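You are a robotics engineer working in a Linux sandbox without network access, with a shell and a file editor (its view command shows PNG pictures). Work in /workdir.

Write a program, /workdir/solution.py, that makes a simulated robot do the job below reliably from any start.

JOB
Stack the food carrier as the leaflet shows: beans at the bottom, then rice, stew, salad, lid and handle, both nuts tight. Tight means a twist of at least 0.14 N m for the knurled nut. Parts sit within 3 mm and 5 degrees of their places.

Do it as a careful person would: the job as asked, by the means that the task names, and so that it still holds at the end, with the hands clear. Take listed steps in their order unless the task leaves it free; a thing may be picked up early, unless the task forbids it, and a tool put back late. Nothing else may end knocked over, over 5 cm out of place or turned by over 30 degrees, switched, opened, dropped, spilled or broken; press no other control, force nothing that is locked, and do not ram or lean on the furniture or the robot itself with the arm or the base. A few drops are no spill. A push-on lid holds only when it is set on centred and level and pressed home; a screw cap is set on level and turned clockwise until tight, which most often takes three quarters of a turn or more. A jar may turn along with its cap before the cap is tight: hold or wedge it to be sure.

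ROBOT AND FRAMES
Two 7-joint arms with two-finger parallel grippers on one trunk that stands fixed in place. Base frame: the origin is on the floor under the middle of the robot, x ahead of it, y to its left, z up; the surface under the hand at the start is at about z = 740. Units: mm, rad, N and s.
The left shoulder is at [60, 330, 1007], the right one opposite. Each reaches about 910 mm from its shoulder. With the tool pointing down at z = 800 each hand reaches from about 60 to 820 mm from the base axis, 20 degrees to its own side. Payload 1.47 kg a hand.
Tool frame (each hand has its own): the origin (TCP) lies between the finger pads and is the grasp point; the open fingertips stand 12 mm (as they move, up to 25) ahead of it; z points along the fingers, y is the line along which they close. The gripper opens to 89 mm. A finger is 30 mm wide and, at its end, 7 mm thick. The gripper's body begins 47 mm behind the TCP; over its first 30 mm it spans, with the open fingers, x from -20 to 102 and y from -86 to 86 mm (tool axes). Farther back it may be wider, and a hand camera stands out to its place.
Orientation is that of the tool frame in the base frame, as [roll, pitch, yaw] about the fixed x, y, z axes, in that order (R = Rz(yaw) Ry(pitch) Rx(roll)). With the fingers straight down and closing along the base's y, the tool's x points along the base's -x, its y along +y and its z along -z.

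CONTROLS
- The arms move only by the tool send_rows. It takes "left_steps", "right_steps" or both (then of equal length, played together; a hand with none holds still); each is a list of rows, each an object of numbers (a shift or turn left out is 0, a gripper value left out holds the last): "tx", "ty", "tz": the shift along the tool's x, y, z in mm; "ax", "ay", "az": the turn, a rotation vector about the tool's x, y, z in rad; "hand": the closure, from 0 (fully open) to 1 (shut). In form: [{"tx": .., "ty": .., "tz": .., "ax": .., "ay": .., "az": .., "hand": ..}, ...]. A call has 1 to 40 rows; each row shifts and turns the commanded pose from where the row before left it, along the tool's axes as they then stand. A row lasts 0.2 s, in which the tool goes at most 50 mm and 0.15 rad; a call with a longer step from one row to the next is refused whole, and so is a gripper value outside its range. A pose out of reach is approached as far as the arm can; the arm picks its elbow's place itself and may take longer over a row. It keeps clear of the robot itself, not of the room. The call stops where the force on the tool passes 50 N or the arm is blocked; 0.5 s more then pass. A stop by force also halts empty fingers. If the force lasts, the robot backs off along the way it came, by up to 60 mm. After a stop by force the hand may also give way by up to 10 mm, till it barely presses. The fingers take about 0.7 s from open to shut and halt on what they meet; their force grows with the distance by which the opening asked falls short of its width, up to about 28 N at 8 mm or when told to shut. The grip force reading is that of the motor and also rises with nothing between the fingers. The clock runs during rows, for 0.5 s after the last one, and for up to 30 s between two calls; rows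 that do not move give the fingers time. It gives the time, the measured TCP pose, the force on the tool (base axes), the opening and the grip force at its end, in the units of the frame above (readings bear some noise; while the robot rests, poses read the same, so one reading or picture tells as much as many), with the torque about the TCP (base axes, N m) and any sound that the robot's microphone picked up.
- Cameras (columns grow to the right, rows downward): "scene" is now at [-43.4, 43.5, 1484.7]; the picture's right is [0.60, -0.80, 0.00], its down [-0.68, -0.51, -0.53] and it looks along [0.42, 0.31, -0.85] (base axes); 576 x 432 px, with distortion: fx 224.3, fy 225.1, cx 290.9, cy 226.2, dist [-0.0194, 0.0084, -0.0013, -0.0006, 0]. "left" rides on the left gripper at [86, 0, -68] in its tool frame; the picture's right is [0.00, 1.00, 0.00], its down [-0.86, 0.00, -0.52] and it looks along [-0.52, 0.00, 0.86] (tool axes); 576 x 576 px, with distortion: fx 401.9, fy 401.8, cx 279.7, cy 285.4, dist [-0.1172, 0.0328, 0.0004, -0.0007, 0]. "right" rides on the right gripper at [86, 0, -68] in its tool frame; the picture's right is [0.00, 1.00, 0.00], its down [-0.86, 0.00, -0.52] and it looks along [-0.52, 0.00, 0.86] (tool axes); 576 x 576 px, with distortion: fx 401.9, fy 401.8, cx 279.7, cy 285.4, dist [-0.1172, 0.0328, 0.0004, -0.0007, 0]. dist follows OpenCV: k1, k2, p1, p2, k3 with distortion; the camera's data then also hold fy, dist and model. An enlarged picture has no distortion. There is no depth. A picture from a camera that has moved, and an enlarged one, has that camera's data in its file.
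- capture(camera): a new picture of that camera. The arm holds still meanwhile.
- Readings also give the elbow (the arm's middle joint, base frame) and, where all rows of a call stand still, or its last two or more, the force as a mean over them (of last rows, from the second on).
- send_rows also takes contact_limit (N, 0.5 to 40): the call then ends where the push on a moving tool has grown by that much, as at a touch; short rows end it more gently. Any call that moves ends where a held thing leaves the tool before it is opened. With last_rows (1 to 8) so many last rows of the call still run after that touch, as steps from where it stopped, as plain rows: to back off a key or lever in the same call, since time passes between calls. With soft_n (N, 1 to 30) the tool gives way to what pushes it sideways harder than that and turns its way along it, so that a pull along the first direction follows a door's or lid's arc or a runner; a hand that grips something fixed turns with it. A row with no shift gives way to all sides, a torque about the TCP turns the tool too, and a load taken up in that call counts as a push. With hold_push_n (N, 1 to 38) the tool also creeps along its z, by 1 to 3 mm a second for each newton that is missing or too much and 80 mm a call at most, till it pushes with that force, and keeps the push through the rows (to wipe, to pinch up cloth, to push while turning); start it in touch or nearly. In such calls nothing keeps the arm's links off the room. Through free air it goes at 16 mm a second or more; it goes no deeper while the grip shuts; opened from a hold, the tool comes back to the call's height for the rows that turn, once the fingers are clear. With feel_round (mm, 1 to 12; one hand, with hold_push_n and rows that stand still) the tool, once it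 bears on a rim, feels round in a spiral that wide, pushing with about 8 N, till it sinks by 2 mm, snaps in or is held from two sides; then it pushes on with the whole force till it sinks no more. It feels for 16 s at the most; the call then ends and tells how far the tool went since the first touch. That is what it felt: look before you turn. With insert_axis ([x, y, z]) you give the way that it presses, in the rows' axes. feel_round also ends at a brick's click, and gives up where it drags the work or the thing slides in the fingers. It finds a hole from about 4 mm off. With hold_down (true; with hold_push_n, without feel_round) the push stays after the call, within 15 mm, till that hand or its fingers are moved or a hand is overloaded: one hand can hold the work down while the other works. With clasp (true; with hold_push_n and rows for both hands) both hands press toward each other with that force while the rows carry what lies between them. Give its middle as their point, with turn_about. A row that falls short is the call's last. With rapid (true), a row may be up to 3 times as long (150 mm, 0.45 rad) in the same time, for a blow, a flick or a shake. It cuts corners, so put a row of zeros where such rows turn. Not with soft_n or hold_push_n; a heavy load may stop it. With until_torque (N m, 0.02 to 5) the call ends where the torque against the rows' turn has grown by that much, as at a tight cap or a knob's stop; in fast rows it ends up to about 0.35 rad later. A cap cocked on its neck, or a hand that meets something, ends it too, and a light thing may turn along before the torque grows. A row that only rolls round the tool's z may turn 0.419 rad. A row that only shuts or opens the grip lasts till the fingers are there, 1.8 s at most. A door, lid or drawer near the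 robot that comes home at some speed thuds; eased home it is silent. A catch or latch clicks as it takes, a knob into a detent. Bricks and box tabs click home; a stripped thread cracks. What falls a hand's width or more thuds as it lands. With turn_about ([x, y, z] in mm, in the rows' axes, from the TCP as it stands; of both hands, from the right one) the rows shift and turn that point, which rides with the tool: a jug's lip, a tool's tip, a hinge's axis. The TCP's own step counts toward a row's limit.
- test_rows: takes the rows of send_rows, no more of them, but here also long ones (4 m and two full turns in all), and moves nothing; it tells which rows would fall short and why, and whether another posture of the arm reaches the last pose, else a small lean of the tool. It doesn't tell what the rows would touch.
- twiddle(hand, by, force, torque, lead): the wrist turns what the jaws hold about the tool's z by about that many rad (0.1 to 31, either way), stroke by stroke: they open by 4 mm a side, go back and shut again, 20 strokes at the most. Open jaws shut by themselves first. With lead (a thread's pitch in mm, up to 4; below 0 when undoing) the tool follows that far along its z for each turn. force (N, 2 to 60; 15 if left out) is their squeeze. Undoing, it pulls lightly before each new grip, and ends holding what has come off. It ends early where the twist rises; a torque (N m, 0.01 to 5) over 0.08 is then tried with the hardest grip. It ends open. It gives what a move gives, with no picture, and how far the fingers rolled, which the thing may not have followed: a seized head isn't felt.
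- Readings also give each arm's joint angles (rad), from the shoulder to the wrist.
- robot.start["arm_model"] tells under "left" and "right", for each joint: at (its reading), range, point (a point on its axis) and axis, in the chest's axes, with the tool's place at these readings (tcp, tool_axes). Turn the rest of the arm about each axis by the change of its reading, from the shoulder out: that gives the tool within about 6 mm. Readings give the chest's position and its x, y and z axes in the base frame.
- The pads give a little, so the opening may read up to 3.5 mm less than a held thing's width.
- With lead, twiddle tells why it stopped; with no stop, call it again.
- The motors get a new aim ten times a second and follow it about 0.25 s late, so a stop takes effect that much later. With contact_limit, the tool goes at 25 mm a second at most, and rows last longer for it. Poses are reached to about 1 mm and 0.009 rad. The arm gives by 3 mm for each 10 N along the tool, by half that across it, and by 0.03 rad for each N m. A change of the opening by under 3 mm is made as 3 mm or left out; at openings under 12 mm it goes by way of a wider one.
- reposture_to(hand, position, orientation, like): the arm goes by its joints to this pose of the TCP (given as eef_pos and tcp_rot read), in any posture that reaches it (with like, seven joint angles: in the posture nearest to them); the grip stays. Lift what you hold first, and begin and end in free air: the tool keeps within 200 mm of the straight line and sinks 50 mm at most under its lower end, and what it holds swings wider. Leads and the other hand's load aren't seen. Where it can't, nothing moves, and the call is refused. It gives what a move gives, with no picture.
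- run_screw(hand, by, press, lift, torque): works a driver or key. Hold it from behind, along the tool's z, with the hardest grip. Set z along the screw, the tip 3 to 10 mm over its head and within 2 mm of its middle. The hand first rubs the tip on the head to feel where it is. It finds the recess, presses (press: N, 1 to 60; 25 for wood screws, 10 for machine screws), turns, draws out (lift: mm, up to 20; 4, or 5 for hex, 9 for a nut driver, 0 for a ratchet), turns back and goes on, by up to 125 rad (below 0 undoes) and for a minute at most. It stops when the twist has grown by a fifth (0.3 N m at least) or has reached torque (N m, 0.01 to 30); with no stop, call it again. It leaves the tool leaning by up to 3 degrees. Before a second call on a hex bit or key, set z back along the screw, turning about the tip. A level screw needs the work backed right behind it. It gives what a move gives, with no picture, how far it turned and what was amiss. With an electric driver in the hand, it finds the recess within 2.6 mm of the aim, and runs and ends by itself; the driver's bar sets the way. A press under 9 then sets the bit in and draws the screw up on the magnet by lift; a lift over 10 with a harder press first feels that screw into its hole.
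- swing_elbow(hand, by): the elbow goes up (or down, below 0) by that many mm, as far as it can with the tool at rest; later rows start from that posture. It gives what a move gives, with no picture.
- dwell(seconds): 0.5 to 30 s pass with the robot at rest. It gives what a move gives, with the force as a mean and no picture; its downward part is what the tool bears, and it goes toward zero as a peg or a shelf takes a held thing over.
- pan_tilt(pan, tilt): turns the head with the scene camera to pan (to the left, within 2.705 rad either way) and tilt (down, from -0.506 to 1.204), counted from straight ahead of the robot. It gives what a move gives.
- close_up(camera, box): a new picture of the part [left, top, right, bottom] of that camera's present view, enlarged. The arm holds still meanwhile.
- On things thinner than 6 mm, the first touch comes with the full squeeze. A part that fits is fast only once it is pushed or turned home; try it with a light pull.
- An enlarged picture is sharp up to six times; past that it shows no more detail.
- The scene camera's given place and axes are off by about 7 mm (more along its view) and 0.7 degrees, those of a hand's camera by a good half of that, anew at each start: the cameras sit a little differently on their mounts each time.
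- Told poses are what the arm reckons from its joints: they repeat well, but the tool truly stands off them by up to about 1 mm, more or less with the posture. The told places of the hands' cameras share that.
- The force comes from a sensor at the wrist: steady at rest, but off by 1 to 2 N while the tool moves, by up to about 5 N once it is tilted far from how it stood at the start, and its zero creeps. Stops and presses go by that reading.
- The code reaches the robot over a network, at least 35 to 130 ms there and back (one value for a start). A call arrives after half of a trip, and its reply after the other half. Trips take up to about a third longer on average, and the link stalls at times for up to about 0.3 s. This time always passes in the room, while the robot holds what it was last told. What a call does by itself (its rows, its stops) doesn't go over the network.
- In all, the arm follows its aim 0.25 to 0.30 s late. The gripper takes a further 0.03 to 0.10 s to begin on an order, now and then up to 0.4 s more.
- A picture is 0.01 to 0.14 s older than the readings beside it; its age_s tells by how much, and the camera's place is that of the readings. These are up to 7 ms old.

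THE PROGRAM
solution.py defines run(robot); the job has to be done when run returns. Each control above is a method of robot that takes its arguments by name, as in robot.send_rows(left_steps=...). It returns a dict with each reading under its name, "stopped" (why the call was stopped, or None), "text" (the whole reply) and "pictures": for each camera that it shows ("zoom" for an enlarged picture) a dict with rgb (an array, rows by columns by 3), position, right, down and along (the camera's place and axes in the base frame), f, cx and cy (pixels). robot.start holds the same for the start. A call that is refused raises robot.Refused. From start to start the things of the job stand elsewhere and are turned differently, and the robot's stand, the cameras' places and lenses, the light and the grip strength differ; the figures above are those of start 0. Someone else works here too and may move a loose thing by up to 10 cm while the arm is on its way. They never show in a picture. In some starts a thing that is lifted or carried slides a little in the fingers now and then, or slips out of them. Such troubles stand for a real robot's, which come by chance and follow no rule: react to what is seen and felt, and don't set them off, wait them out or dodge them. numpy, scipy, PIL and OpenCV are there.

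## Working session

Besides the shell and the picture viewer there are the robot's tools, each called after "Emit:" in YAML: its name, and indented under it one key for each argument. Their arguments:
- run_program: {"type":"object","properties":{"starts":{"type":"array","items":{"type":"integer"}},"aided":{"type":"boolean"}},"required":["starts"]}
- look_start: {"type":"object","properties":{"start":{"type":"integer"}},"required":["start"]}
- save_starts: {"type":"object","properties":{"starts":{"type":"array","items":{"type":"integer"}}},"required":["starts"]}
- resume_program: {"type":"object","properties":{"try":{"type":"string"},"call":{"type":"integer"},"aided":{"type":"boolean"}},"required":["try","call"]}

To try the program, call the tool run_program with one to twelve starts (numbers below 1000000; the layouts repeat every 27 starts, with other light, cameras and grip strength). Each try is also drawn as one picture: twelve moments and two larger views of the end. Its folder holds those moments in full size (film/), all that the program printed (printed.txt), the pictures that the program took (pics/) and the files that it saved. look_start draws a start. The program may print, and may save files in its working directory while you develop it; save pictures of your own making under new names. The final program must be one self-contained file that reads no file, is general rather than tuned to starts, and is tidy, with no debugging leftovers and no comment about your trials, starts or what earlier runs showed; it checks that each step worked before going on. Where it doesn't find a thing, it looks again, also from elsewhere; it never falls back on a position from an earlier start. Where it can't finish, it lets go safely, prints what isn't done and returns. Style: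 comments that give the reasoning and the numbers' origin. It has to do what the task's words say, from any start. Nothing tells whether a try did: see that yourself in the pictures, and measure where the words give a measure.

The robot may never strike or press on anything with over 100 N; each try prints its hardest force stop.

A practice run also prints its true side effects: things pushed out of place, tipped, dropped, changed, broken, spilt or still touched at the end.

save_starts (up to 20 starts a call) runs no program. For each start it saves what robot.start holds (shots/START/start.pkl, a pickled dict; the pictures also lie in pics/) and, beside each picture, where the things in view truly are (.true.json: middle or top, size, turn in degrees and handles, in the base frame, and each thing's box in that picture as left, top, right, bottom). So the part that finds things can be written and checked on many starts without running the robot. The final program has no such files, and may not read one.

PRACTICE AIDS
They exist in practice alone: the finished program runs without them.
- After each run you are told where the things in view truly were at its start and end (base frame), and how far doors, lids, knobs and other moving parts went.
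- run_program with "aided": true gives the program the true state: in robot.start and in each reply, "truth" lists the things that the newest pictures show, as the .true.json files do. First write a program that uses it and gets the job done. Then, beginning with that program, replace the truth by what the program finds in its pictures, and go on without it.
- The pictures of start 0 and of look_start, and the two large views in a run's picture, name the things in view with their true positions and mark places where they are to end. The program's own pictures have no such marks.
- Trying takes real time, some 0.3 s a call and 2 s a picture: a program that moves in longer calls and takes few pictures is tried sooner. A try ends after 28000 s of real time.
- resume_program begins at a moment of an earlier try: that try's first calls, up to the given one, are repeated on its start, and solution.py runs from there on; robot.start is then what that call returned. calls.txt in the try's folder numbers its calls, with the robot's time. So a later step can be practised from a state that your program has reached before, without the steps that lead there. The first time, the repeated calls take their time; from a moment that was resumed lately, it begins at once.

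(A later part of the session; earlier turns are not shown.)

Emit:
run_program:
  starts: [0,2,8,13,14,24]
  aided: true

```text
start 0: the program ran to its end; ended at 257 s after 149 calls; force stops 0; side effects: none; picture: runs/011_start0/film.png
truly, at the start (base frame, mm): carrier frame middle [669.0, 446.0, 843.0], turned -78.0 degrees; black bean pan middle [467.0, 199.0, 763.0], turned 95.0 degrees; white rice pan middle [668.0, 672.0, 763.0], turned -77.0 degrees; red stew pan middle [485.0, 685.0, 763.0], turned -89.0 degrees; green salad pan middle [657.0, 195.0, 763.0], turned -102.0 degrees; carrying handle middle [520.0, 471.0, 764.0], turned 98.0 degrees; knurled nut middle [566.0, 64.0, 748.0], turned -106.0 degrees; knurled nut middle [640.0, 27.0, 748.0], turned -41.0 degrees; food carrier leaflet middle [858.0, 430.0, 873.0], turned -90.0 degrees
truly, at the end (base frame, mm): carrier frame middle [668.0, 444.0, 843.0], turned -81.0 degrees; black bean pan middle [726.0, 466.0, 773.0], turned 87.0 degrees; white rice pan middle [668.0, 672.0, 763.0], turned -77.0 degrees; red stew pan middle [485.0, 685.0, 763.0], turned -89.0 degrees; green salad pan middle [657.0, 195.0, 763.0], turned -102.0 degrees; carrying handle middle [520.0, 471.0, 764.0], turned 98.0 degrees; knurled nut middle [566.0, 64.0, 748.0], turned -106.0 degrees; knurled nut middle [640.0, 27.0, 748.0], turned -41.0 degrees
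[28] beans: the beans doesn't lie in the fingers as it should
[29] beans: stopped in row 7 (left hand): the held thing left the tool; the commanded pose is now the measured one
[49] beans: the beans is nowhere to be seen
[69] beans: the beans is nowhere to be seen
[89] beans: the beans is nowhere to be seen
[109] beans: the beans is nowhere to be seen
[129] beans: the beans is nowhere to be seen
[149] beans: the beans is nowhere to be seen

start 2: the program ran to its end; ended at 359 s after 229 calls; force stops 0; side effects: none; picture: runs/011_start2/film.png
truly, at the start (base frame, mm): carrier frame middle [539.0, 533.0, 843.0], turned 17.0 degrees; black bean pan middle [425.0, 303.0, 763.0], turned -92.0 degrees; white rice pan middle [561.0, 736.0, 763.0], turned -101.0 degrees; red stew pan middle [385.0, 728.0, 763.0], turned -96.0 degrees; green salad pan middle [575.0, 314.0, 763.0], turned -89.0 degrees; carrier lid middle [563.0, 971.0, 751.0], turned -49.0 degrees; carrying handle middle [362.0, 513.0, 764.0], turned 99.0 degrees; knurled nut middle [375.0, 178.0, 748.0], turned -27.0 degrees; knurled nut middle [583.0, 84.0, 748.0], turned 111.0 degrees
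truly, at the end (base frame, mm): carrier frame middle [538.0, 533.0, 843.0], turned 17.0 degrees; black bean pan middle [537.0, 533.0, 768.0], turned 17.0 degrees; white rice pan middle [539.0, 533.0, 808.0], turned -163.0 degrees; red stew pan middle [539.0, 532.0, 848.0], turned -163.0 degrees; green salad pan middle [537.0, 533.0, 888.0], turned 17.0 degrees; carrier lid middle [537.0, 533.0, 916.0], turned -78.0 degrees; carrying handle middle [539.0, 534.0, 952.0], turned 17.0 degrees; knurled nut middle [469.0, 512.0, 948.0], turned 23.0 degrees; food carrier leaflet middle [763.0, 557.0, 873.0], turned -90.0 degrees
[117] salad: the salad sticks 3 mm over its seat

start 8: the program ran to its end; ended at 362 s after 240 calls; force stops 0; side effects: none; picture: runs/011_start8/film.png
truly, at the start (base frame, mm): carrier frame middle [652.0, 371.0, 843.0], turned 93.0 degrees; black bean pan middle [560.0, 146.0, 763.0], turned 89.0 degrees; white rice pan middle [727.0, 577.0, 763.0], turned -96.0 degrees; red stew pan middle [557.0, 636.0, 763.0], turned -82.0 degrees; green salad pan middle [709.0, 174.0, 763.0], turned -84.0 degrees; carrier lid middle [639.0, 830.0, 751.0], turned 45.0 degrees; carrying handle middle [530.0, 386.0, 764.0], turned -99.0 degrees; knurled nut middle [609.0, -37.0, 748.0], turned -144.0 degrees; knurled nut middle [742.0, 51.0, 748.0], turned -90.0 degrees
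truly, at the end (base frame, mm): carrier frame middle [651.0, 370.0, 843.0], turned 92.0 degrees; black bean pan middle [652.0, 370.0, 768.0], turned 92.0 degrees; white rice pan middle [651.0, 370.0, 808.0], turned -87.0 degrees; red stew pan middle [653.0, 371.0, 848.0], turned -88.0 degrees; green salad pan middle [652.0, 370.0, 888.0], turned -88.0 degrees; carrier lid middle [652.0, 370.0, 916.0], turned -37.0 degrees; carrying handle middle [652.0, 370.0, 952.0], turned -88.0 degrees; knurled nut middle [648.0, 442.0, 948.0], turned -101.0 degrees; knurled nut middle [654.0, 298.0, 948.0], turned -71.0 degrees; food carrier leaflet middle [914.0, 389.0, 873.0], turned -89.0 degrees

start 13: the program ran to its end; ended at 466 s after 307 calls; force stops 0; side effects: none; picture: runs/011_start13/film.png
truly, at the start (base frame, mm): carrier frame middle [683.0, 377.0, 843.0], turned -2.0 degrees; black bean pan middle [545.0, 134.0, 763.0], turned 80.0 degrees; white rice pan middle [723.0, 588.0, 763.0], turned -86.0 degrees; red stew pan middle [545.0, 601.0, 763.0], turned 87.0 degrees; green salad pan middle [714.0, 192.0, 763.0], turned 85.0 degrees; carrier lid middle [684.0, 854.0, 751.0], turned -43.0 degrees; carrying handle middle [517.0, 373.0, 764.0], turned -79.0 degrees; knurled nut middle [656.0, 68.0, 748.0], turned -174.0 degrees; knurled nut middle [681.0, -39.0, 748.0], turned -3.0 degrees
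truly, at the end (base frame, mm): carrier frame middle [656.0, 378.0, 843.0], turned -2.0 degrees; black bean pan middle [654.0, 377.0, 768.0], turned 178.0 degrees; white rice pan middle [654.0, 378.0, 808.0], turned 178.0 degrees; red stew pan middle [655.0, 377.0, 848.0], turned -2.0 degrees; green salad pan middle [654.0, 377.0, 888.0], turned 179.0 degrees; carrier lid middle [655.0, 377.0, 916.0], turned -71.0 degrees; carrying handle middle [655.0, 378.0, 952.0], turned -2.0 degrees; knurled nut middle [727.0, 375.0, 948.0], turned -147.0 degrees; knurled nut middle [584.0, 380.0, 948.0], turned 20.0 degrees; food carrier leaflet middle [903.0, 402.0, 873.0], turned -91.0 degrees
[23] beans: stopped in row 5 (left hand): the held thing left the tool; the commanded pose is now the measured one
[134] salad: the salad sticks 30 mm over its seat
[151] salad: the salad sticks 4 mm over its seat
[190] lid: stopped in row 5 (left hand): the held thing left the tool; the commanded pose is now the measured one
[298] nut 2: the nut missed the rods

start 14: the program ran to its end; ended at 362 s after 226 calls; force stops 0; side effects: none; picture: runs/011_start14/film.png
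truly, at the start (base frame, mm): carrier frame middle [678.0, 321.0, 843.0], turned -95.0 degrees; black bean pan middle [540.0, 10.0, 763.0], turned 111.0 degrees; white rice pan middle [735.0, 525.0, 763.0], turned -91.0 degrees; red stew pan middle [573.0, 564.0, 763.0], turned -86.0 degrees; green salad pan middle [728.0, 91.0, 763.0], turned -90.0 degrees; carrier lid middle [609.0, 805.0, 751.0], turned -161.0 degrees; carrying handle middle [517.0, 320.0, 764.0], turned -87.0 degrees; knurled nut middle [719.0, -165.0, 748.0], turned 29.0 degrees; knurled nut middle [860.0, 39.0, 748.0], turned -159.0 degrees
truly, at the end (base frame, mm): carrier frame middle [678.0, 320.0, 843.0], turned -95.0 degrees; black bean pan middle [679.0, 320.0, 768.0], turned 85.0 degrees; white rice pan middle [679.0, 320.0, 808.0], turned -94.0 degrees; red stew pan middle [680.0, 320.0, 848.0], turned -94.0 degrees; green salad pan middle [679.0, 319.0, 888.0], turned -95.0 degrees; carrying handle middle [679.0, 320.0, 952.0], turned 86.0 degrees; knurled nut middle [719.0, -165.0, 748.0], turned 29.0 degrees
[184] nut 1: the nut isn't where it was
[190] nut 1: the nut isn't where it was
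[196] nut 1: the nut isn't where it was
[202] nut 1: the nut isn't where it was
[208] nut 1: the nut isn't where it was
[214] nut 1: the nut isn't where it was
[220] nut 1: the nut isn't where it was
[226] nut 1: the nut isn't where it was

start 24: the program ran to its end; ended at 314 s after 195 calls; force stops 0; side effects: lc stew is still touched; picture: runs/011_start24/film.png
truly, at the start (base frame, mm): carrier frame middle [701.0, 392.0, 843.0], turned -81.0 degrees; black bean pan middle [540.0, 26.0, 763.0], turned -115.0 degrees; white rice pan middle [720.0, 624.0, 763.0], turned -90.0 degrees; red stew pan middle [538.0, 635.0, 763.0], turned -122.0 degrees; green salad pan middle [728.0, 157.0, 763.0], turned -95.0 degrees; carrier lid middle [766.0, 840.0, 751.0], turned 110.0 degrees; carrying handle middle [557.0, 367.0, 764.0], turned -122.0 degrees; knurled nut middle [737.0, 37.0, 748.0], turned -95.0 degrees; knurled nut middle [696.0, -68.0, 748.0], turned -131.0 degrees
truly, at the end (base frame, mm): carrier frame middle [705.0, 394.0, 843.0], turned -81.0 degrees; black bean pan middle [706.0, 396.0, 768.0], turned -81.0 degrees; white rice pan middle [706.0, 394.0, 808.0], turned -81.0 degrees; red stew pan middle [706.0, 395.0, 976.0], turned -81.0 degrees; green salad pan middle [728.0, 157.0, 763.0], turned -95.0 degrees; carrier lid middle [766.0, 840.0, 751.0], turned 110.0 degrees; carrying handle middle [557.0, 367.0, 764.0], turned -122.0 degrees; knurled nut middle [737.0, 37.0, 748.0], turned -95.0 degrees; knurled nut middle [696.0, -68.0, 748.0], turned -131.0 degrees; food carrier leaflet middle [908.0, 380.0, 873.0], turned -90.0 degrees
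[103] stew: the stew sticks 4 mm over its seat
[111] stew: the stew missed the rods
[119] stew: the stew missed the rods
[134] stew: the stew missed the rods
[151] stew: the stew sticks 4 mm over its seat
[165] stew: the stew missed the rods
[180] stew: the stew missed the rods
[195] stew: the stew sticks 4 mm over its seat
```

```bash
cd /workdir && cut -c1-230 runs/011_start2/log.txt | grep -v truth | sed -n 20,110p
```

```text
[ 17    39] send_rows 5  [370.9, 287.0, 834.4] J7 -1.084 F [0.1, -0.1, 0.0] M [0.01, 0.0, 0.0] w 26.7 
[ 18    39]    fit pick beans q0.91 s0.63 at [425.7 302.9 741. ] yaw87.4 tilt0.0 d [0.3 0.1 1. ] [ 0.   0.  -0.2] ov2
[ 19    40] send_rows 2  [371.1, 287.9, 824.3] J7 -1.1 F [0.1, -0.2, 0.1] M [0.03, 0.01, 0.0] w 26.7 
[ 20    42] send_rows 6 {'contact_limit': 4.0} [371.3, 287.7, 794.6] J7 -1.119 F [0.5, -0.2, 0.4] M [0.04, 0.07, -0.01] w 26.7 
[ 21    43] send_rows 1  [370.9, 287.8, 794.8] J7 -1.119 F [0.3, -0.3, 0.3] M [0.05, 0.04, -0.01] w 26.7 
[ 22    44] send_rows 1  [371.0, 287.9, 794.9] J7 -1.119 F [0.7, -0.1, 0.3] M [0.07, 0.02, -0.04] w 4.7 
[ 23    46] send_rows 5  [370.7, 288.4, 810.5] J7 -1.114 F [0.4, -0.3, -3.8] M [0.0, 0.25, 0.0] w 4.7 
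[ 24    46]    fit see_load beans q0.91 s0.32 at [423.6 302.4 755.5] yaw86.1 tilt1.2 d [-0.8 -0.7 -0.4] [ 0.7  0.7 -1.3] ov3
[ 24    46] >> put_on beans
[ 24    46] >> sight_rods
[ 25    53] send_rows 32  [425.0, 478.4, 1016.5] J7 0.309 F [0.4, -0.4, -3.8] M [-0.11, -0.07, 0.01] w 4.7 
[ 26    53]    fit see_load beans q0.81 s0.33 at [394.5 524.4 962. ] yaw-163.4 tilt0.9 d [ 0.5 -0.3 -0. ] [-0.3 -0.4 -0.1] ov4
[ 27    56] send_rows 16  [564.1, 522.6, 1014.6] J7 0.251 F [0.1, -0.2, -3.5] M [-0.13, -0.09, 0.0] w 4.7 
[ 28    56]    fit see_load beans q0.84 s0.32 at [532.7 567.7 960. ] yaw-162.7 tilt0.9 d [ 0.4 -0.3 -0.4] [-0.3 -0.4  0.1] ov5
[ 28    56]    fit sight_rods  q0.75 s0.50 at [539.6 532.9 740. ] yaw17.0 tilt0.0 d [-0.1 -0.  -0. ] [0.  0.  0.1] ov6
[ 28    56]    fit sight_rods  q0.73 s1.00 at [539.6 532.9 740. ] yaw17.0 tilt0.0 d [-0.  0.  0.] [0. 0. 0.] ov7
[ 28    56]    fit sight_rods  q0.78 s1.00 at [539.6 532.9 740. ] yaw17.0 tilt0.0 d [-0. -0.  0.] [0. 0. 0.] ov8
[ 28    56] >> line_up 173.0
[ 29    59] send_rows 9  [570.7, 487.4, 966.6] J7 0.325 F [0.3, -0.2, -3.4] M [-0.13, -0.07, 0.0] w 4.7 
[ 30    59]    fit see_load beans q0.83 s0.33 at [539.7 532.7 913. ] yaw-163.0 tilt0.5 d [ 0.3 -0.3  0.1] [-0.2 -0.1  0. ] ov9
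[ 30    59] >> lower 164.0 1.0 3.0
[ 31    62] send_rows 10 {'contact_limit': 3.0} [571.3, 487.0, 958.0] J7 0.325 F [0.2, -0.3, -3.5] M [-0.12, -0.1, 0.0] w 4.7 
[ 31    62] << lower 0.4045137628285147
[ 31    62] >> lower 15.0 5.0 6.0
[ 32    68] send_rows 30 {'contact_limit': 6.0} [569.5, 486.7, 807.6] J7 0.304 F [0.6, -0.4, -3.5] M [-0.1, -0.02, 0.0] w 4.7 
[ 32    68] << lower -0.9954862371714626
[ 32    68] >> lower 3.0 1.2 6.0
[ 33    71] send_rows 10 {'contact_limit': 6.0} [569.7, 487.4, 799.8] J7 0.3 F [0.3, -0.4, -1.6] M [-0.09, -0.02, 0.0] w 4.7 stopped in row 10 (left hand): the force on the tool changed by as much as was asked; the 
[ 33    71] << lower 3.2045137628284692
[ 33    71] >> draw_nearer
[ 33    71] >> let_go
[ 34    72] send_rows 1  [569.8, 487.4, 800.0] J7 0.3 F [0.2, -0.2, 0.3] M [0.02, 0.03, 0.0] w 26.7 
[ 35    74] send_rows 4  [569.1, 486.8, 834.1] J7 0.309 F [0.9, 0.0, 0.4] M [-0.01, 0.13, 0.01] w 26.7 
[ 35    74] >> inspect beans
[ 36    76] send_rows 8  [519.6, 517.7, 1004.8] J7 0.251 F [0.7, -0.2, 0.4] M [0.03, 0.1, 0.0] w 26.7 
[ 37    77] send_rows 1  [519.7, 517.7, 1004.6] J7 0.251 F [0.3, -0.4, 0.0] M [0.07, 0.04, -0.01] w 88.7 
[ 38    77]    fit inspect beans q0.96 s1.00 at [538.6 533.4 745.7] yaw16.8 tilt0.4 d [-1.   0.5  0.7] [ 0.2 -0.4 -0.2] ov10
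[ 38    77]    fit inspect beans q0.91 s1.00 at [539.3 533.1 740.2] yaw17.0 tilt0.0 d [ 0.7 -0.3  0.2] [0.  0.  0.2] ov11
[ 38    77] << inspect True
[ 38    77]    rel [-0.55  0.52  0.49] 0.4361737818993994
[ 38    77] << assemble True
[ 38    77] >> assemble rice
[ 38    77] >> search frame
[ 38    77] >> search rice
[ 38    77] >> pick rice
[ 38    77] >> best_grasp rice
[ 38    77] << best_grasp (array([17.4 , 53.54, 54.1 ]), 4.2146848510894035e-08)
[ 39    79] send_rows 7  [512.0, 763.5, 991.0] J7 0.188 F [0.5, -0.3, 0.6] M [0.04, 0.08, -0.01] w 26.4 
[ 40    79]    fit refresh stew q0.99 s0.72 at [385.  728.5 740. ] yaw83.1 tilt0.0 d [-0.4  0.2  0. ] [ 0.   0.  -0.5] ov12
[ 40    79]    fit refresh rice q0.92 s1.00 at [561.5 736.  740. ] yaw78.7 tilt0.0 d [-0.3  0.3  0. ] [0. 0. 0.] ov13
[ 41    81] send_rows 5  [512.1, 763.0, 833.6] J7 0.154 F [0.3, 0.0, 0.1] M [0.0, 0.05, 0.0] w 26.4 
[ 42    81]    fit pick rice q0.84 s0.80 at [561.6 736.1 741.2] yaw78.8 tilt0.0 d [0.1 0.2 1.2] [0.  0.  0.2] ov14
[ 43    82] send_rows 2  [512.8, 763.5, 826.2] J7 0.152 F [0.4, -0.1, 0.4] M [0.02, 0.06, -0.01] w 26.4 
[ 44    84] send_rows 6 {'contact_limit': 4.0} [512.6, 763.4, 795.7] J7 0.143 F [0.5, -0.4, 0.5] M [0.06, 0.06, 0.0] w 26.4 
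[ 45    85] send_rows 1  [512.4, 763.2, 795.4] J7 0.143 F [0.3, -0.1, 0.4] M [0.01, 0.04, -0.01] w 26.4 
[ 46    86] send_rows 1  [512.4, 763.2, 795.5] J7 0.143 F [0.1, -0.1, 0.7] M [-0.01, 0.03, 0.01] w 4.7 
[ 47    88] send_rows 5  [512.9, 763.3, 811.9] J7 0.145 F [0.3, -0.2, -2.5] M [0.11, 0.18, -0.01] w 4.7 
[ 48    88]    fit see_load rice q0.82 s0.40 at [561.6 736.9 756.9] yaw79.8 tilt0.9 d [-0.5  1.1 -1. ] [-0.4  0.7  1.1] ov15
[ 48    88] >> put_on rice
[ 48    88] >> sight_rods
[ 49    94] send_rows 30  [413.9, 513.7, 1014.2] J7 -0.483 F [0.4, -0.3, -2.7] M [0.22, 0.05, 0.0] w 4.7 
[ 50    94]    fit see_load rice q0.83 s0.40 at [413.7 458.6 959.6] yaw17.1 tilt0.5 d [ 0.1  0.3 -0.1] [ 0.4 -0.1  0.1] ov16
[ 51    98] send_rows 16  [553.4, 555.4, 1015.6] J7 -0.501 F [0.5, -0.1, -2.9] M [0.18, 0.08, 0.01] w 4.7 
[ 52    98]    fit see_load rice q0.83 s0.39 at [553.2 500.5 961. ] yaw17.1 tilt0.6 d [0.1 0.2 0.1] [ 0.2 -0.   0. ] ov17
[ 52    98]    fit sight_rods  q0.88 s0.50 at [539.1 533.  740.3] yaw16.9 tilt0.0 d [-0.3 -0.   0.1] [ 0.  0. -0.] ov18
[ 52    98]    fit sight_rods  q0.84 s1.00 at [539.  533.  740.3] yaw16.9 tilt0.0 d [-0. -0.  0.] [0. 0. 0.] ov19
[ 52    98]    fit sight_rods  q0.94 s1.00 at [539.1 533.1 740.3] yaw16.9 tilt0.0 d [0. 0. 0.] [0. 0. 0.] ov20
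[ 52    98] >> line_up 173.0
[ 53   101] send_rows 9  [539.8, 588.6, 967.0] J7 -0.583 F [0.5, -0.3, -2.4] M [0.22, 0.07, 0.0] w 4.7 
[ 54   101]    fit see_load rice q0.80 s0.39 at [539.2 533.2 912.8] yaw17.0 tilt0.3 d [-0.1  0.2  0. ] [ 0.1  0.1 -0.1] ov21
[ 54   101] >> lower 164.0 1.0 3.0
[ 55   103] send_rows 9 {'contact_limit': 3.0} [539.9, 589.2, 958.2] J7 -0.586 F [0.6, -0.3, -2.5] M [0.21, 0.09, 0.0] w 4.7 
[ 55   103] << lower -0.296829538186671
[ 55   103] >> lower 55.0 5.0 6.0
[ 56   108] send_rows 22 {'contact_limit': 6.0} [540.6, 589.0, 848.2] J7 -0.614 F [0.4, -0.2, -2.7] M [0.2, 0.05, -0.01] w 4.7 
[ 56   108] << lower -1.2942706874869145
[ 56   108] >> lower 43.0 1.2 6.0
[ 57   111] send_rows 10 {'contact_limit': 6.0} [540.8, 588.8, 840.6] J7 -0.616 F [-0.1, -0.3, -1.6] M [0.19, 0.02, 0.01] w 4.7 stopped in row 10 (left hand): the force on the tool changed by as much as was asked; the 
[ 57   111] << lower 3.1031704618133062
[ 57   111] >> draw_nearer
[ 57   111] >> let_go
[ 58   112] send_rows 1  [540.8, 588.8, 840.7] J7 -0.616 F [0.3, -0.2, 0.4] M [0.03, 0.05, 0.0] w 26.7 
[ 59   114] send_rows 4  [540.9, 589.5, 874.7] J7 -0.606 F [0.5, -0.3, 0.1] M [0.05, 0.08, 0.0] w 26.7 
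[ 59   114] >> inspect rice
[ 60   116] send_rows 7  [513.3, 533.4, 1005.0] J7 -0.482 F [0.6, -0.2, 0.4] M [0.04, 0.07, 0.0] w 26.7 
[ 61   117] send_rows 1  [513.4, 533.7, 1005.0] J7 -0.482 F [0.6, -0.2, 0.4] M [0.05, 0.07, 0.0] w 88.7 
[ 62   117]    fit inspect rice q0.95 s1.00 at [540.6 533.4 785.3] yaw17.0 tilt0.6 d [1.5 0.3 0. ] [0.6 0.1 0. ] ov22
[ 62   117]    fit inspect rice q0.84 s1.00 at [539.4 533.2 740.2] yaw16.9 tilt0.0 d [-1.2 -0.2  0.2] [ 0.  0. -0.] ov23
[ 62   117] << inspect True
[ 62   117]    rel [ 1.18 -0.14  0.09] 0.5669704656059099
[ 62   117] << assemble True
```

View /workdir/runs/011_start0/film.png

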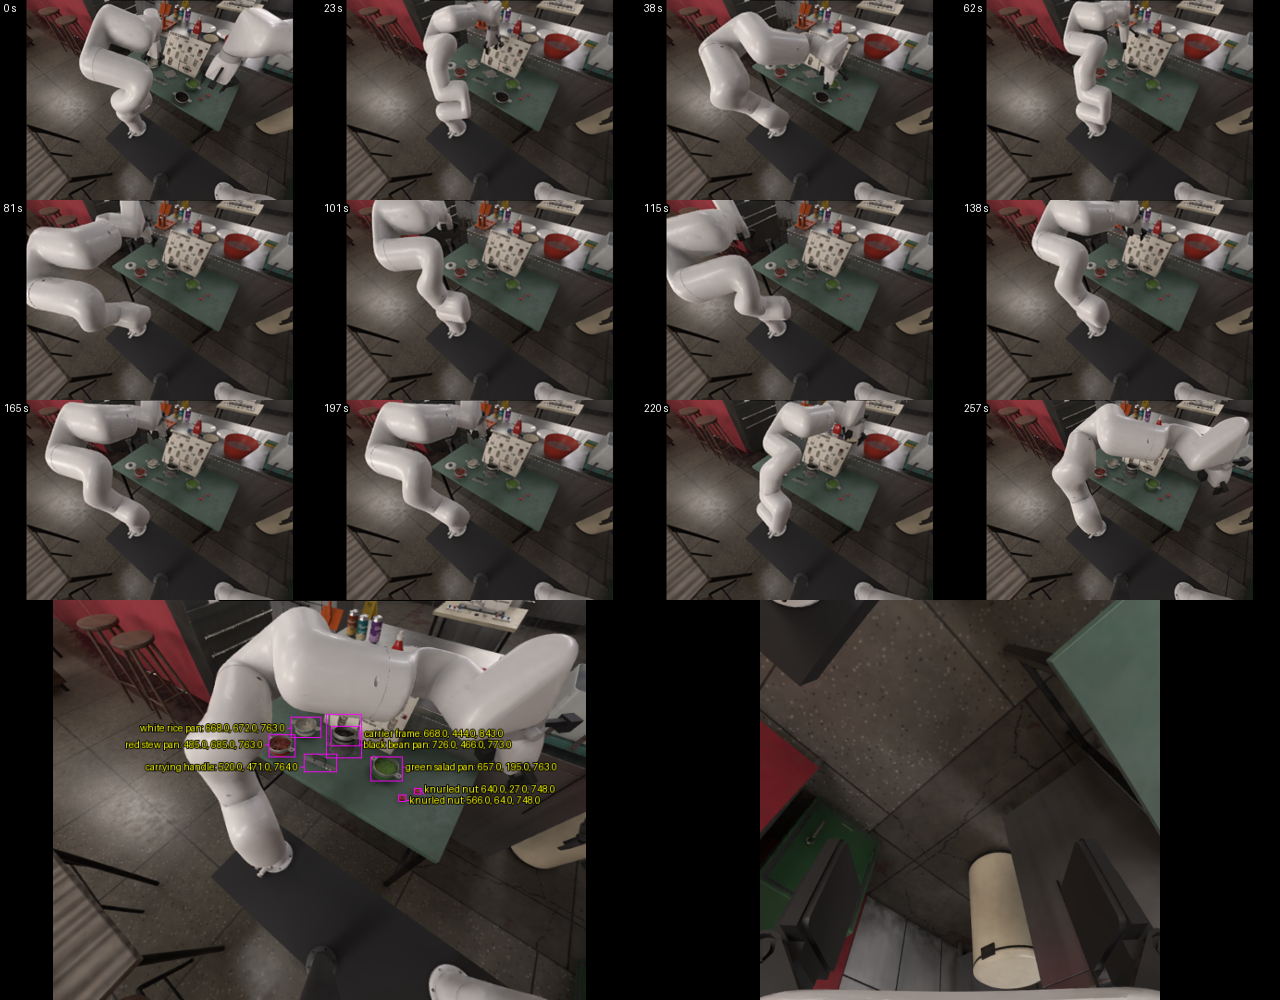

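```bash
cd /workdir && cut -c1-260 runs/011_start0/log.txt | sed -n 14,62p; ls runs/011_start0 | head -40
```

```text
[ 13    31] send_rows 16  [641.5, 440.9, 1010.5] J7 2.03 F [-0.1, -0.2, 0.3] M [0.04, -0.01, 0.0] w 88.8 
[ 14    31]    truth frame(669,446,740,y-78,t0) beans(467,199,740,y95,t0) rice(668,672,740,y-77,t0) salad(657,195,740,y-102,t0) handle(520,471,740,y98,t0) nut(566,64,740,y-106,t0) nut(640,27,740,y-41,t0)
[ 14    31] mount [-0.65  1.53 -1.68] [-2.38  0.39  0.32] {'nut 1': [640.0, 28.0], 'nut 2': [565.0, 65.0], 'beans': [467.0, 200.0], 'lid': [518.0, 860.0], 'rice': [668.0, 673.0], 'stew': [484.0, 685.0], 'salad': [657.0, 196.0], 'frame': [669.0, 446.0], 'handle
[ 14    31] >> assemble beans
[ 14    31] >> search frame
[ 14    31] >> search beans
[ 14    31] >> pick beans
[ 14    31] >> best_grasp beans
[ 14    31] << best_grasp (array([-17.4 ,  53.54,  54.1 ]), 2.1073424255447017e-08)
[ 15    38] send_rows 26  [415.0, 178.8, 990.0] J7 -0.895 F [-0.1, 0.0, 0.1] M [0.01, -0.01, 0.0] w 26.8 
[ 16    38]    truth frame(669,446,740,y-78,t0) beans(467,199,740,y95,t0) rice(668,672,740,y-77,t0) stew(485,685,740,y-89,t0) salad(657,195,740,y-102,t0) lid(518,860,740,y179,t0) handle(520,471,740,y98,t0) nut(566,64,740,y-106,t0) nut(640,27,740,y-41,t0)
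[ 16    38]    fit refresh beans q0.97 s1.00 at [467.5 200.  740. ] yaw94.8 tilt0.0 d [ 0.1 -0.1  0. ] [0. 0. 0.] ov0
[ 17    40] send_rows 5  [414.9, 178.7, 833.5] J7 -0.794 F [0.0, 0.1, -0.1] M [-0.01, 0.0, 0.0] w 26.8 
[ 18    40]    truth frame(669,446,740,y-78,t0) beans(467,199,740,y95,t0) rice(668,672,740,y-77,t0) salad(657,195,740,y-102,t0) handle(520,471,740,y98,t0) nut(566,64,740,y-106,t0) nut(640,27,740,y-41,t0)
[ 18    40]    fit pick beans q0.89 s0.65 at [467.4 199.7 740.8] yaw94.6 tilt0.0 d [-0.1 -0.3  0.8] [ 0.   0.  -0.2] ov1
[ 19    42] send_rows 2  [415.9, 177.3, 825.3] J7 -0.78 F [0.2, 0.0, 0.3] M [0.0, 0.03, 0.0] w 26.8 
[ 20    44] send_rows 6 {'contact_limit': 4.0} [415.8, 177.3, 794.8] J7 -0.724 F [0.2, 0.1, 0.0] M [-0.02, 0.04, 0.0] w 26.8 
[ 21    44] send_rows 1  [415.8, 177.3, 795.0] J7 -0.724 F [0.2, -0.1, 0.1] M [0.01, 0.04, 0.0] w 26.8 
[ 22    46] send_rows 1  [415.8, 177.4, 795.0] J7 -0.726 F [0.1, 0.3, 0.3] M [0.02, 0.07, -0.03] w 4.8 
[ 23    47] send_rows 5  [415.6, 177.3, 811.0] J7 -0.763 F [-0.2, 0.0, -3.5] M [-0.07, 0.16, -0.01] w 4.8 
[ 24    47]    truth frame(669,446,740,y-78,t0) beans(467,197,754,y93,t1) rice(668,672,740,y-77,t0) salad(657,195,740,y-102,t0) handle(520,471,740,y98,t0) nut(566,64,740,y-106,t0) nut(640,27,740,y-41,t0)
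[ 24    47]    fit see_load beans q0.85 s0.35 at [466.9 198.6 755.8] yaw93.1 tilt0.9 d [-0.6 -0.5 -0.9] [ 0.4  0.9 -1.6] ov2
[ 24    47] >> put_on beans
[ 24    47] >> sight_rods
[ 25    56] send_rows 37  [625.9, 563.5, 1018.0] J7 -1.422 F [0.0, 0.2, -3.6] M [-0.12, 0.17, 0.0] w 4.4 
[ 26    56]    truth frame(669,446,740,y-78,t0) beans(675,591,954,y104,t1) rice(668,672,740,y-77,t0) stew(485,685,740,y-89,t0) salad(657,195,740,y-102,t0) handle(520,471,740,y98,t0) nut(566,64,740,y-106,t0) nut(640,27,740,y-41,t0)
[ 26    56]    fit see_load beans q0.70 s0.36 at [674.8 592.1 961.1] yaw103.0 tilt1.6 d [ 0.7 -0.3 -2.7] [1.2 0.3 1.4] ov3
[ 26    56]    fit see_load beans q0.85 s0.37 at [671.  591.7 960.5] yaw104.9 tilt3.6 d [-3.1 -0.7 -3.3] [0.7 3.5 3.3] ov4
[ 27    59] send_rows 11  [656.2, 423.1, 1016.7] J7 -1.169 F [-0.1, 0.0, -3.2] M [-0.07, 0.1, -0.01] w 6.0 
[ 28    59]    truth frame(669,446,740,y-78,t0) beans(693,442,895,y107,t26) rice(668,672,740,y-77,t0) stew(485,685,740,y-89,t0) salad(657,195,740,y-102,t0) lid(518,860,740,y179,t0) handle(520,471,740,y98,t0) nut(566,64,740,y-106,t0) nut(640,27,740,y-41,t0)
[ 28    59]    fit see_load beans q0.25 s0.39 at [700.6 448.5 958.1] yaw103.3 tilt3.8 d [-0.6 -2.1 -0.7] [ 1.2  0.1 -1.9] ov5
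[ 28    59]    fit see_load beans q0.30 s0.41 at [702.5 448.8 956.6] yaw102.2 tilt3.5 d [ 1.3 -1.7 -2.1] [ 1.1 -0.2 -3. ] ov6
[ 28    59]    fit see_load beans q0.26 s0.37 at [706.9 446.  964.3] yaw101.8 tilt3.6 d [ 5.7 -4.6  5.5] [ 2.5 -1.1 -3.4] ov7
[ 28    59] PRINT beans: the beans doesn't lie in the fingers as it should
[ 28    59] >> put_on beans
[ 28    59] >> sight_rods
[ 29    62] send_rows 10  [639.3, 509.5, 1023.3] J7 -1.365 F [-0.2, -0.2, 0.1] M [0.02, -0.03, 0.0] w 0.0 stopped in row 7 (left hand): the held thing left the tool; the commanded pose is now the 
[ 29    62] PRINT beans: stopped in row 7 (left hand): the held thing left the tool; the commanded pose is now the measured one
[ 29    62] >> search frame
[ 29    62] >> search beans
[ 30    65] send_rows 12  [553.6, 483.1, 1120.7] J7 0.003 F [0.0, -0.2, 0.4] M [0.02, 0.01, 0.0] w 88.8 
[ 31    65]    truth frame(668,444,740,y-81,t0) beans(726,466,732,y87,t12) rice(668,672,740,y-77,t0) stew(485,685,740,y-89,t0) salad(657,195,740,y-102,t0) lid(518,860,740,y179,t0) handle(520,471,740,y98,t0) nut(566,64,740,y-106,t0) nut(640,27,740,y-41,t0)
[ 31    65]    fit refresh rice q0.94 s1.00 at [667.3 672.1 740. ] yaw103.0 tilt0.0 d [-0.6 -0.5  0. ] [ 0.  0. -0.] ov8
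[ 31    65]    fit refresh stew q0.97 s0.88 at [484.1 684.5 740. ] yaw91.0 tilt0.0 d [-0.3 -0.3  0. ] [ 0.   0.  -0.1] ov9
[ 31    65]    fit refresh salad q0.99 s0.63 at [656.7 195.7 740. ] yaw78.2 tilt0.0 d [-0.7 -0.3  0. ] [0.  0.  0.2] ov10
[ 31    65]    fit refresh frame q0.80 s1.00 at [666.9 444.7 740. ] yaw99.2 tilt0.0 d [-2.1 -1.7  0. ] [ 0.   0.  -2.7] ov11
[ 31    65]    fit refresh handle q0.78 s1.00 at [519.3 472.  740. ] yaw98.7 tilt0.0 d [-0.6  0.6  0. ] [0.  0.  0.2] ov12
[ 32    68] send_rows 8  [484.6, 724.9, 1119.1] J7 0.009 F [-0.2, -0.4, 0.3] M [0.05, -0.01, 0.0] w 88.8 
[ 33    68]    truth frame(668,444,740,y-81,t0) beans(726,466,732,y87,t12) rice(668,672,740,y-77,t0) stew(485,685,740,y-89,t0) salad(657,195,740,y-102,t0) lid(518,860,740,y179,t0) handle(520,471,740,y98,t0) nut(566,64,740,y-106,t0) nut(640,27,740,y-41,t0)
calls.txt
film
film.png
log.txt
ov1.jpg
ov2.jpg
ov3.jpg
ov4.jpg
ov5.jpg
ov6.jpg
ov7.jpg
pics
printed.txt
solution.py
state_beans.pkl
```

```bash
cd /workdir && cut -c1-200 runs/011_start13/log.txt | grep -v "truth" | sed -n 16,60p; echo ......; grep -n "left the tool" runs/011_start13/log.txt | cut -c1-200
```

```text
[ 14    31] << best_grasp (array([-17.4 ,  53.54,  54.1 ]), 4.2146848510894035e-08)
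[ 15    38] send_rows 27  [491.3, 126.5, 990.1] J7 -0.99 F [0.2, 0.2, 0.1] M [-0.03, 0.02, 0.0] w 26.4 
[ 16    38]    fit refresh nut 1 q0.97 s1.00 at [656.5  68.6 740. ] yaw0.0 tilt0.0 d [0.3 0.3 0. ] [0. 0. 0.] ov0
[ 16    38]    fit refresh beans q0.96 s1.00 at [545.7 135.  740. ] yaw80.3 tilt0.0 d [0.  0.1 0. ] [0.  0.  0.1] ov1
[ 17    40] send_rows 5  [489.8, 126.4, 834.2] J7 -0.941 F [0.0, 0.1, -0.1] M [-0.02, 0.0, 0.0] w 26.4 
[ 18    40]    fit pick beans q0.95 s0.60 at [545.6 134.9 740.6] yaw80.1 tilt0.0 d [-0.  -0.1  0.6] [ 0.   0.  -0.1] ov2
[ 19    42] send_rows 2  [490.1, 127.2, 824.9] J7 -0.937 F [0.0, 0.2, 0.0] M [-0.03, -0.01, 0.0] w 26.4 
[ 20    43] send_rows 6 {'contact_limit': 4.0} [490.5, 127.7, 794.7] J7 -0.922 F [0.1, 0.0, 0.0] M [-0.01, 0.01, 0.0] w 26.4 
[ 21    44] send_rows 1  [490.5, 127.6, 794.9] J7 -0.922 F [0.0, 0.1, 0.0] M [-0.01, 0.0, 0.0] w 26.4 
[ 22    45] send_rows 1  [490.5, 127.7, 794.9] J7 -0.92 F [0.0, 0.3, 0.1] M [0.02, -0.01, 0.04] w 4.5 
[ 23    47] send_rows 5  [489.6, 127.4, 810.9] J7 -0.929 F [0.1, 0.1, 0.0] M [-0.02, 0.0, 0.0] w 0.0 stopped in row 5 (left hand): the held thing left the tool; the commanded pose is now the 
[ 23    47] PRINT beans: stopped in row 5 (left hand): the held thing left the tool; the commanded pose is now the measured one
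[ 23    47] >> search frame
[ 23    47] >> search beans
[ 24    51] send_rows 16  [407.8, 165.7, 1119.8] J7 -0.192 F [-0.1, 0.1, -0.4] M [-0.02, -0.02, -0.03] w 88.8 
[ 25    51]    fit refresh nut 1 q0.98 s1.00 at [656.4  68.3 740. ] yaw0.0 tilt0.0 d [-0.1 -0.3  0. ] [0. 0. 0.] ov3
[ 25    51]    fit refresh salad q0.99 s1.00 at [714.  192.2 740. ] yaw84.8 tilt0.0 d [0.  0.1 0. ] [0. 0. 0.] ov4
[ 25    51]    fit refresh handle q0.90 s1.00 at [516.7 374.4 740. ] yaw101.3 tilt0.0 d [-0.5  1.1  0. ] [ 0.   0.  -0.1] ov5
[ 25    51]    fit refresh nut 2 q1.00 s1.00 at [682.2 -38.8 740. ] yaw0.0 tilt0.0 d [ 0.1 -0.2  0. ] [0. 0. 0.] ov6
[ 25    51] >> pick beans
[ 25    51] >> best_grasp beans
[ 25    51] << best_grasp (array([-17.4 ,  53.54,  54.1 ]), 2.1073424255447017e-08)
[ 26    54] send_rows 10  [488.6, 126.7, 989.6] J7 -1.018 F [0.0, 0.1, -0.1] M [-0.01, -0.01, 0.0] w 27.6 
[ 27    54]    fit refresh nut 1 q0.98 s1.00 at [656.7  68.4 740. ] yaw0.0 tilt0.0 d [0.2 0.1 0. ] [0. 0. 0.] ov7
[ 27    54]    fit refresh beans q0.97 s1.00 at [544.6 132.2 740. ] yaw77.9 tilt0.0 d [ 0.2 -0.2  0. ] [ 0.  0. -0.] ov8
[ 28    56] send_rows 5  [487.9, 126.0, 834.1] J7 -0.997 F [0.1, 0.1, 0.1] M [-0.02, 0.01, 0.0] w 27.6 
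[ 29    56]    fit pick beans q0.96 s0.58 at [544.5 132.5 740.5] yaw77.8 tilt0.0 d [-0.   0.3  0.5] [ 0.   0.  -0.1] ov9
[ 30    57] send_rows 2  [488.2, 126.8, 824.5] J7 -0.976 F [0.0, 0.2, -0.1] M [-0.02, -0.01, 0.0] w 27.6 
[ 31    59] send_rows 6 {'contact_limit': 4.0} [488.5, 126.4, 794.4] J7 -0.96 F [0.0, 0.1, 0.2] M [-0.01, 0.0, 0.0] w 27.6 
[ 32    60] send_rows 1  [488.5, 126.5, 794.7] J7 -0.96 F [0.0, 0.1, 0.1] M [-0.02, 0.0, 0.0] w 27.6 
[ 33    60] send_rows 1  [488.5, 126.6, 794.8] J7 -0.962 F [-0.1, 0.5, 0.4] M [-0.03, -0.01, -0.04] w 4.8 
[ 34    62] send_rows 5  [488.3, 126.6, 810.2] J7 -0.972 F [0.0, 0.1, -3.8] M [-0.03, 0.19, -0.01] w 4.8 
[ 35    62]    fit see_load beans q0.87 s0.34 at [543.4 132.3 755.4] yaw77.0 tilt1.1 d [-0.8 -0.3 -0.8] [ 0.8  0.7 -1.2] ov10
[ 35    62] >> put_on beans
[ 35    62] >> sight_rods
[ 36    69] send_rows 31  [558.6, 363.0, 1017.3] J7 0.244 F [0.0, 0.2, -3.6] M [-0.22, -0.06, 0.0] w 4.8 
[ 37    69]    fit see_load beans q0.93 s0.33 at [544.1 417.  963.1] yaw177.7 tilt0.8 d [ 0.4 -0.1  0.2] [-0.2 -0.2 -0.3] ov11
[ 38    73] send_rows 15  [702.4, 358.0, 1014.7] J7 0.264 F [-0.2, 0.1, -3.6] M [-0.2, -0.09, 0.0] w 4.8 
[ 39    73]    fit see_load beans q0.81 s0.33 at [686.4 411.4 960.6] yaw178.5 tilt0.4 d [ 0.1 -0.2  0. ] [-0.1 -0.   0.1] ov12
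[ 39    73]    fit sight_rods  q0.83 s0.50 at [682.5 377.4 740. ] yaw-1.7 tilt0.0 d [-0.3  0.1  0. ] [ 0.  0. -0.] ov13
[ 39    73]    fit sight_rods  q0.93 s1.00 at [682.6 377.4 740. ] yaw-1.7 tilt0.0 d [ 0. -0.  0.] [0. 0. 0.] ov14
[ 39    73]    fit sight_rods  q0.73 s1.00 at [682.5 377.4 740. ] yaw-1.7 tilt0.0 d [-0.  0.  0.] [0. 0. 0.] ov15
[ 39    73] >> line_up 173.0
[ 40    76] send_rows 9  [698.8, 323.5, 967.3] J7 0.319 F [-0.2, 0.1, -3.5] M [-0.21, -0.08, 0.0] w 4.8 
[ 41    76]    fit see_load beans q0.87 s0.33 at [683.3 377.1 913.5] yaw178.2 tilt0.3 d [ 0.2 -0.5 -0.4] [-0.5 -0.3  0.1] ov16
......
34:[ 23    47] send_rows 5  [489.6, 127.4, 810.9] J7 -0.929 F [0.1, 0.1, 0.0] M [-0.02, 0.0, 0.0] w 0.0 stopped in row 5 (left hand): the held thing left the tool; the commanded pose is now the 
35:[ 23    47] PRINT beans: stopped in row 5 (left hand): the held thing left the tool; the commanded pose is now the measured one
403:[190   308] send_rows 23  [596.4, 680.0, 883.9] J7 -0.094 F [-0.3, 0.5, 0.0] M [-0.08, -0.06, -0.01] w 0.0 stopped in row 5 (left hand): the held thing left the tool; the commanded pose is now the
404:[190   308] PRINT lid: stopped in row 5 (left hand): the held thing left the tool; the commanded pose is now the measured one
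```

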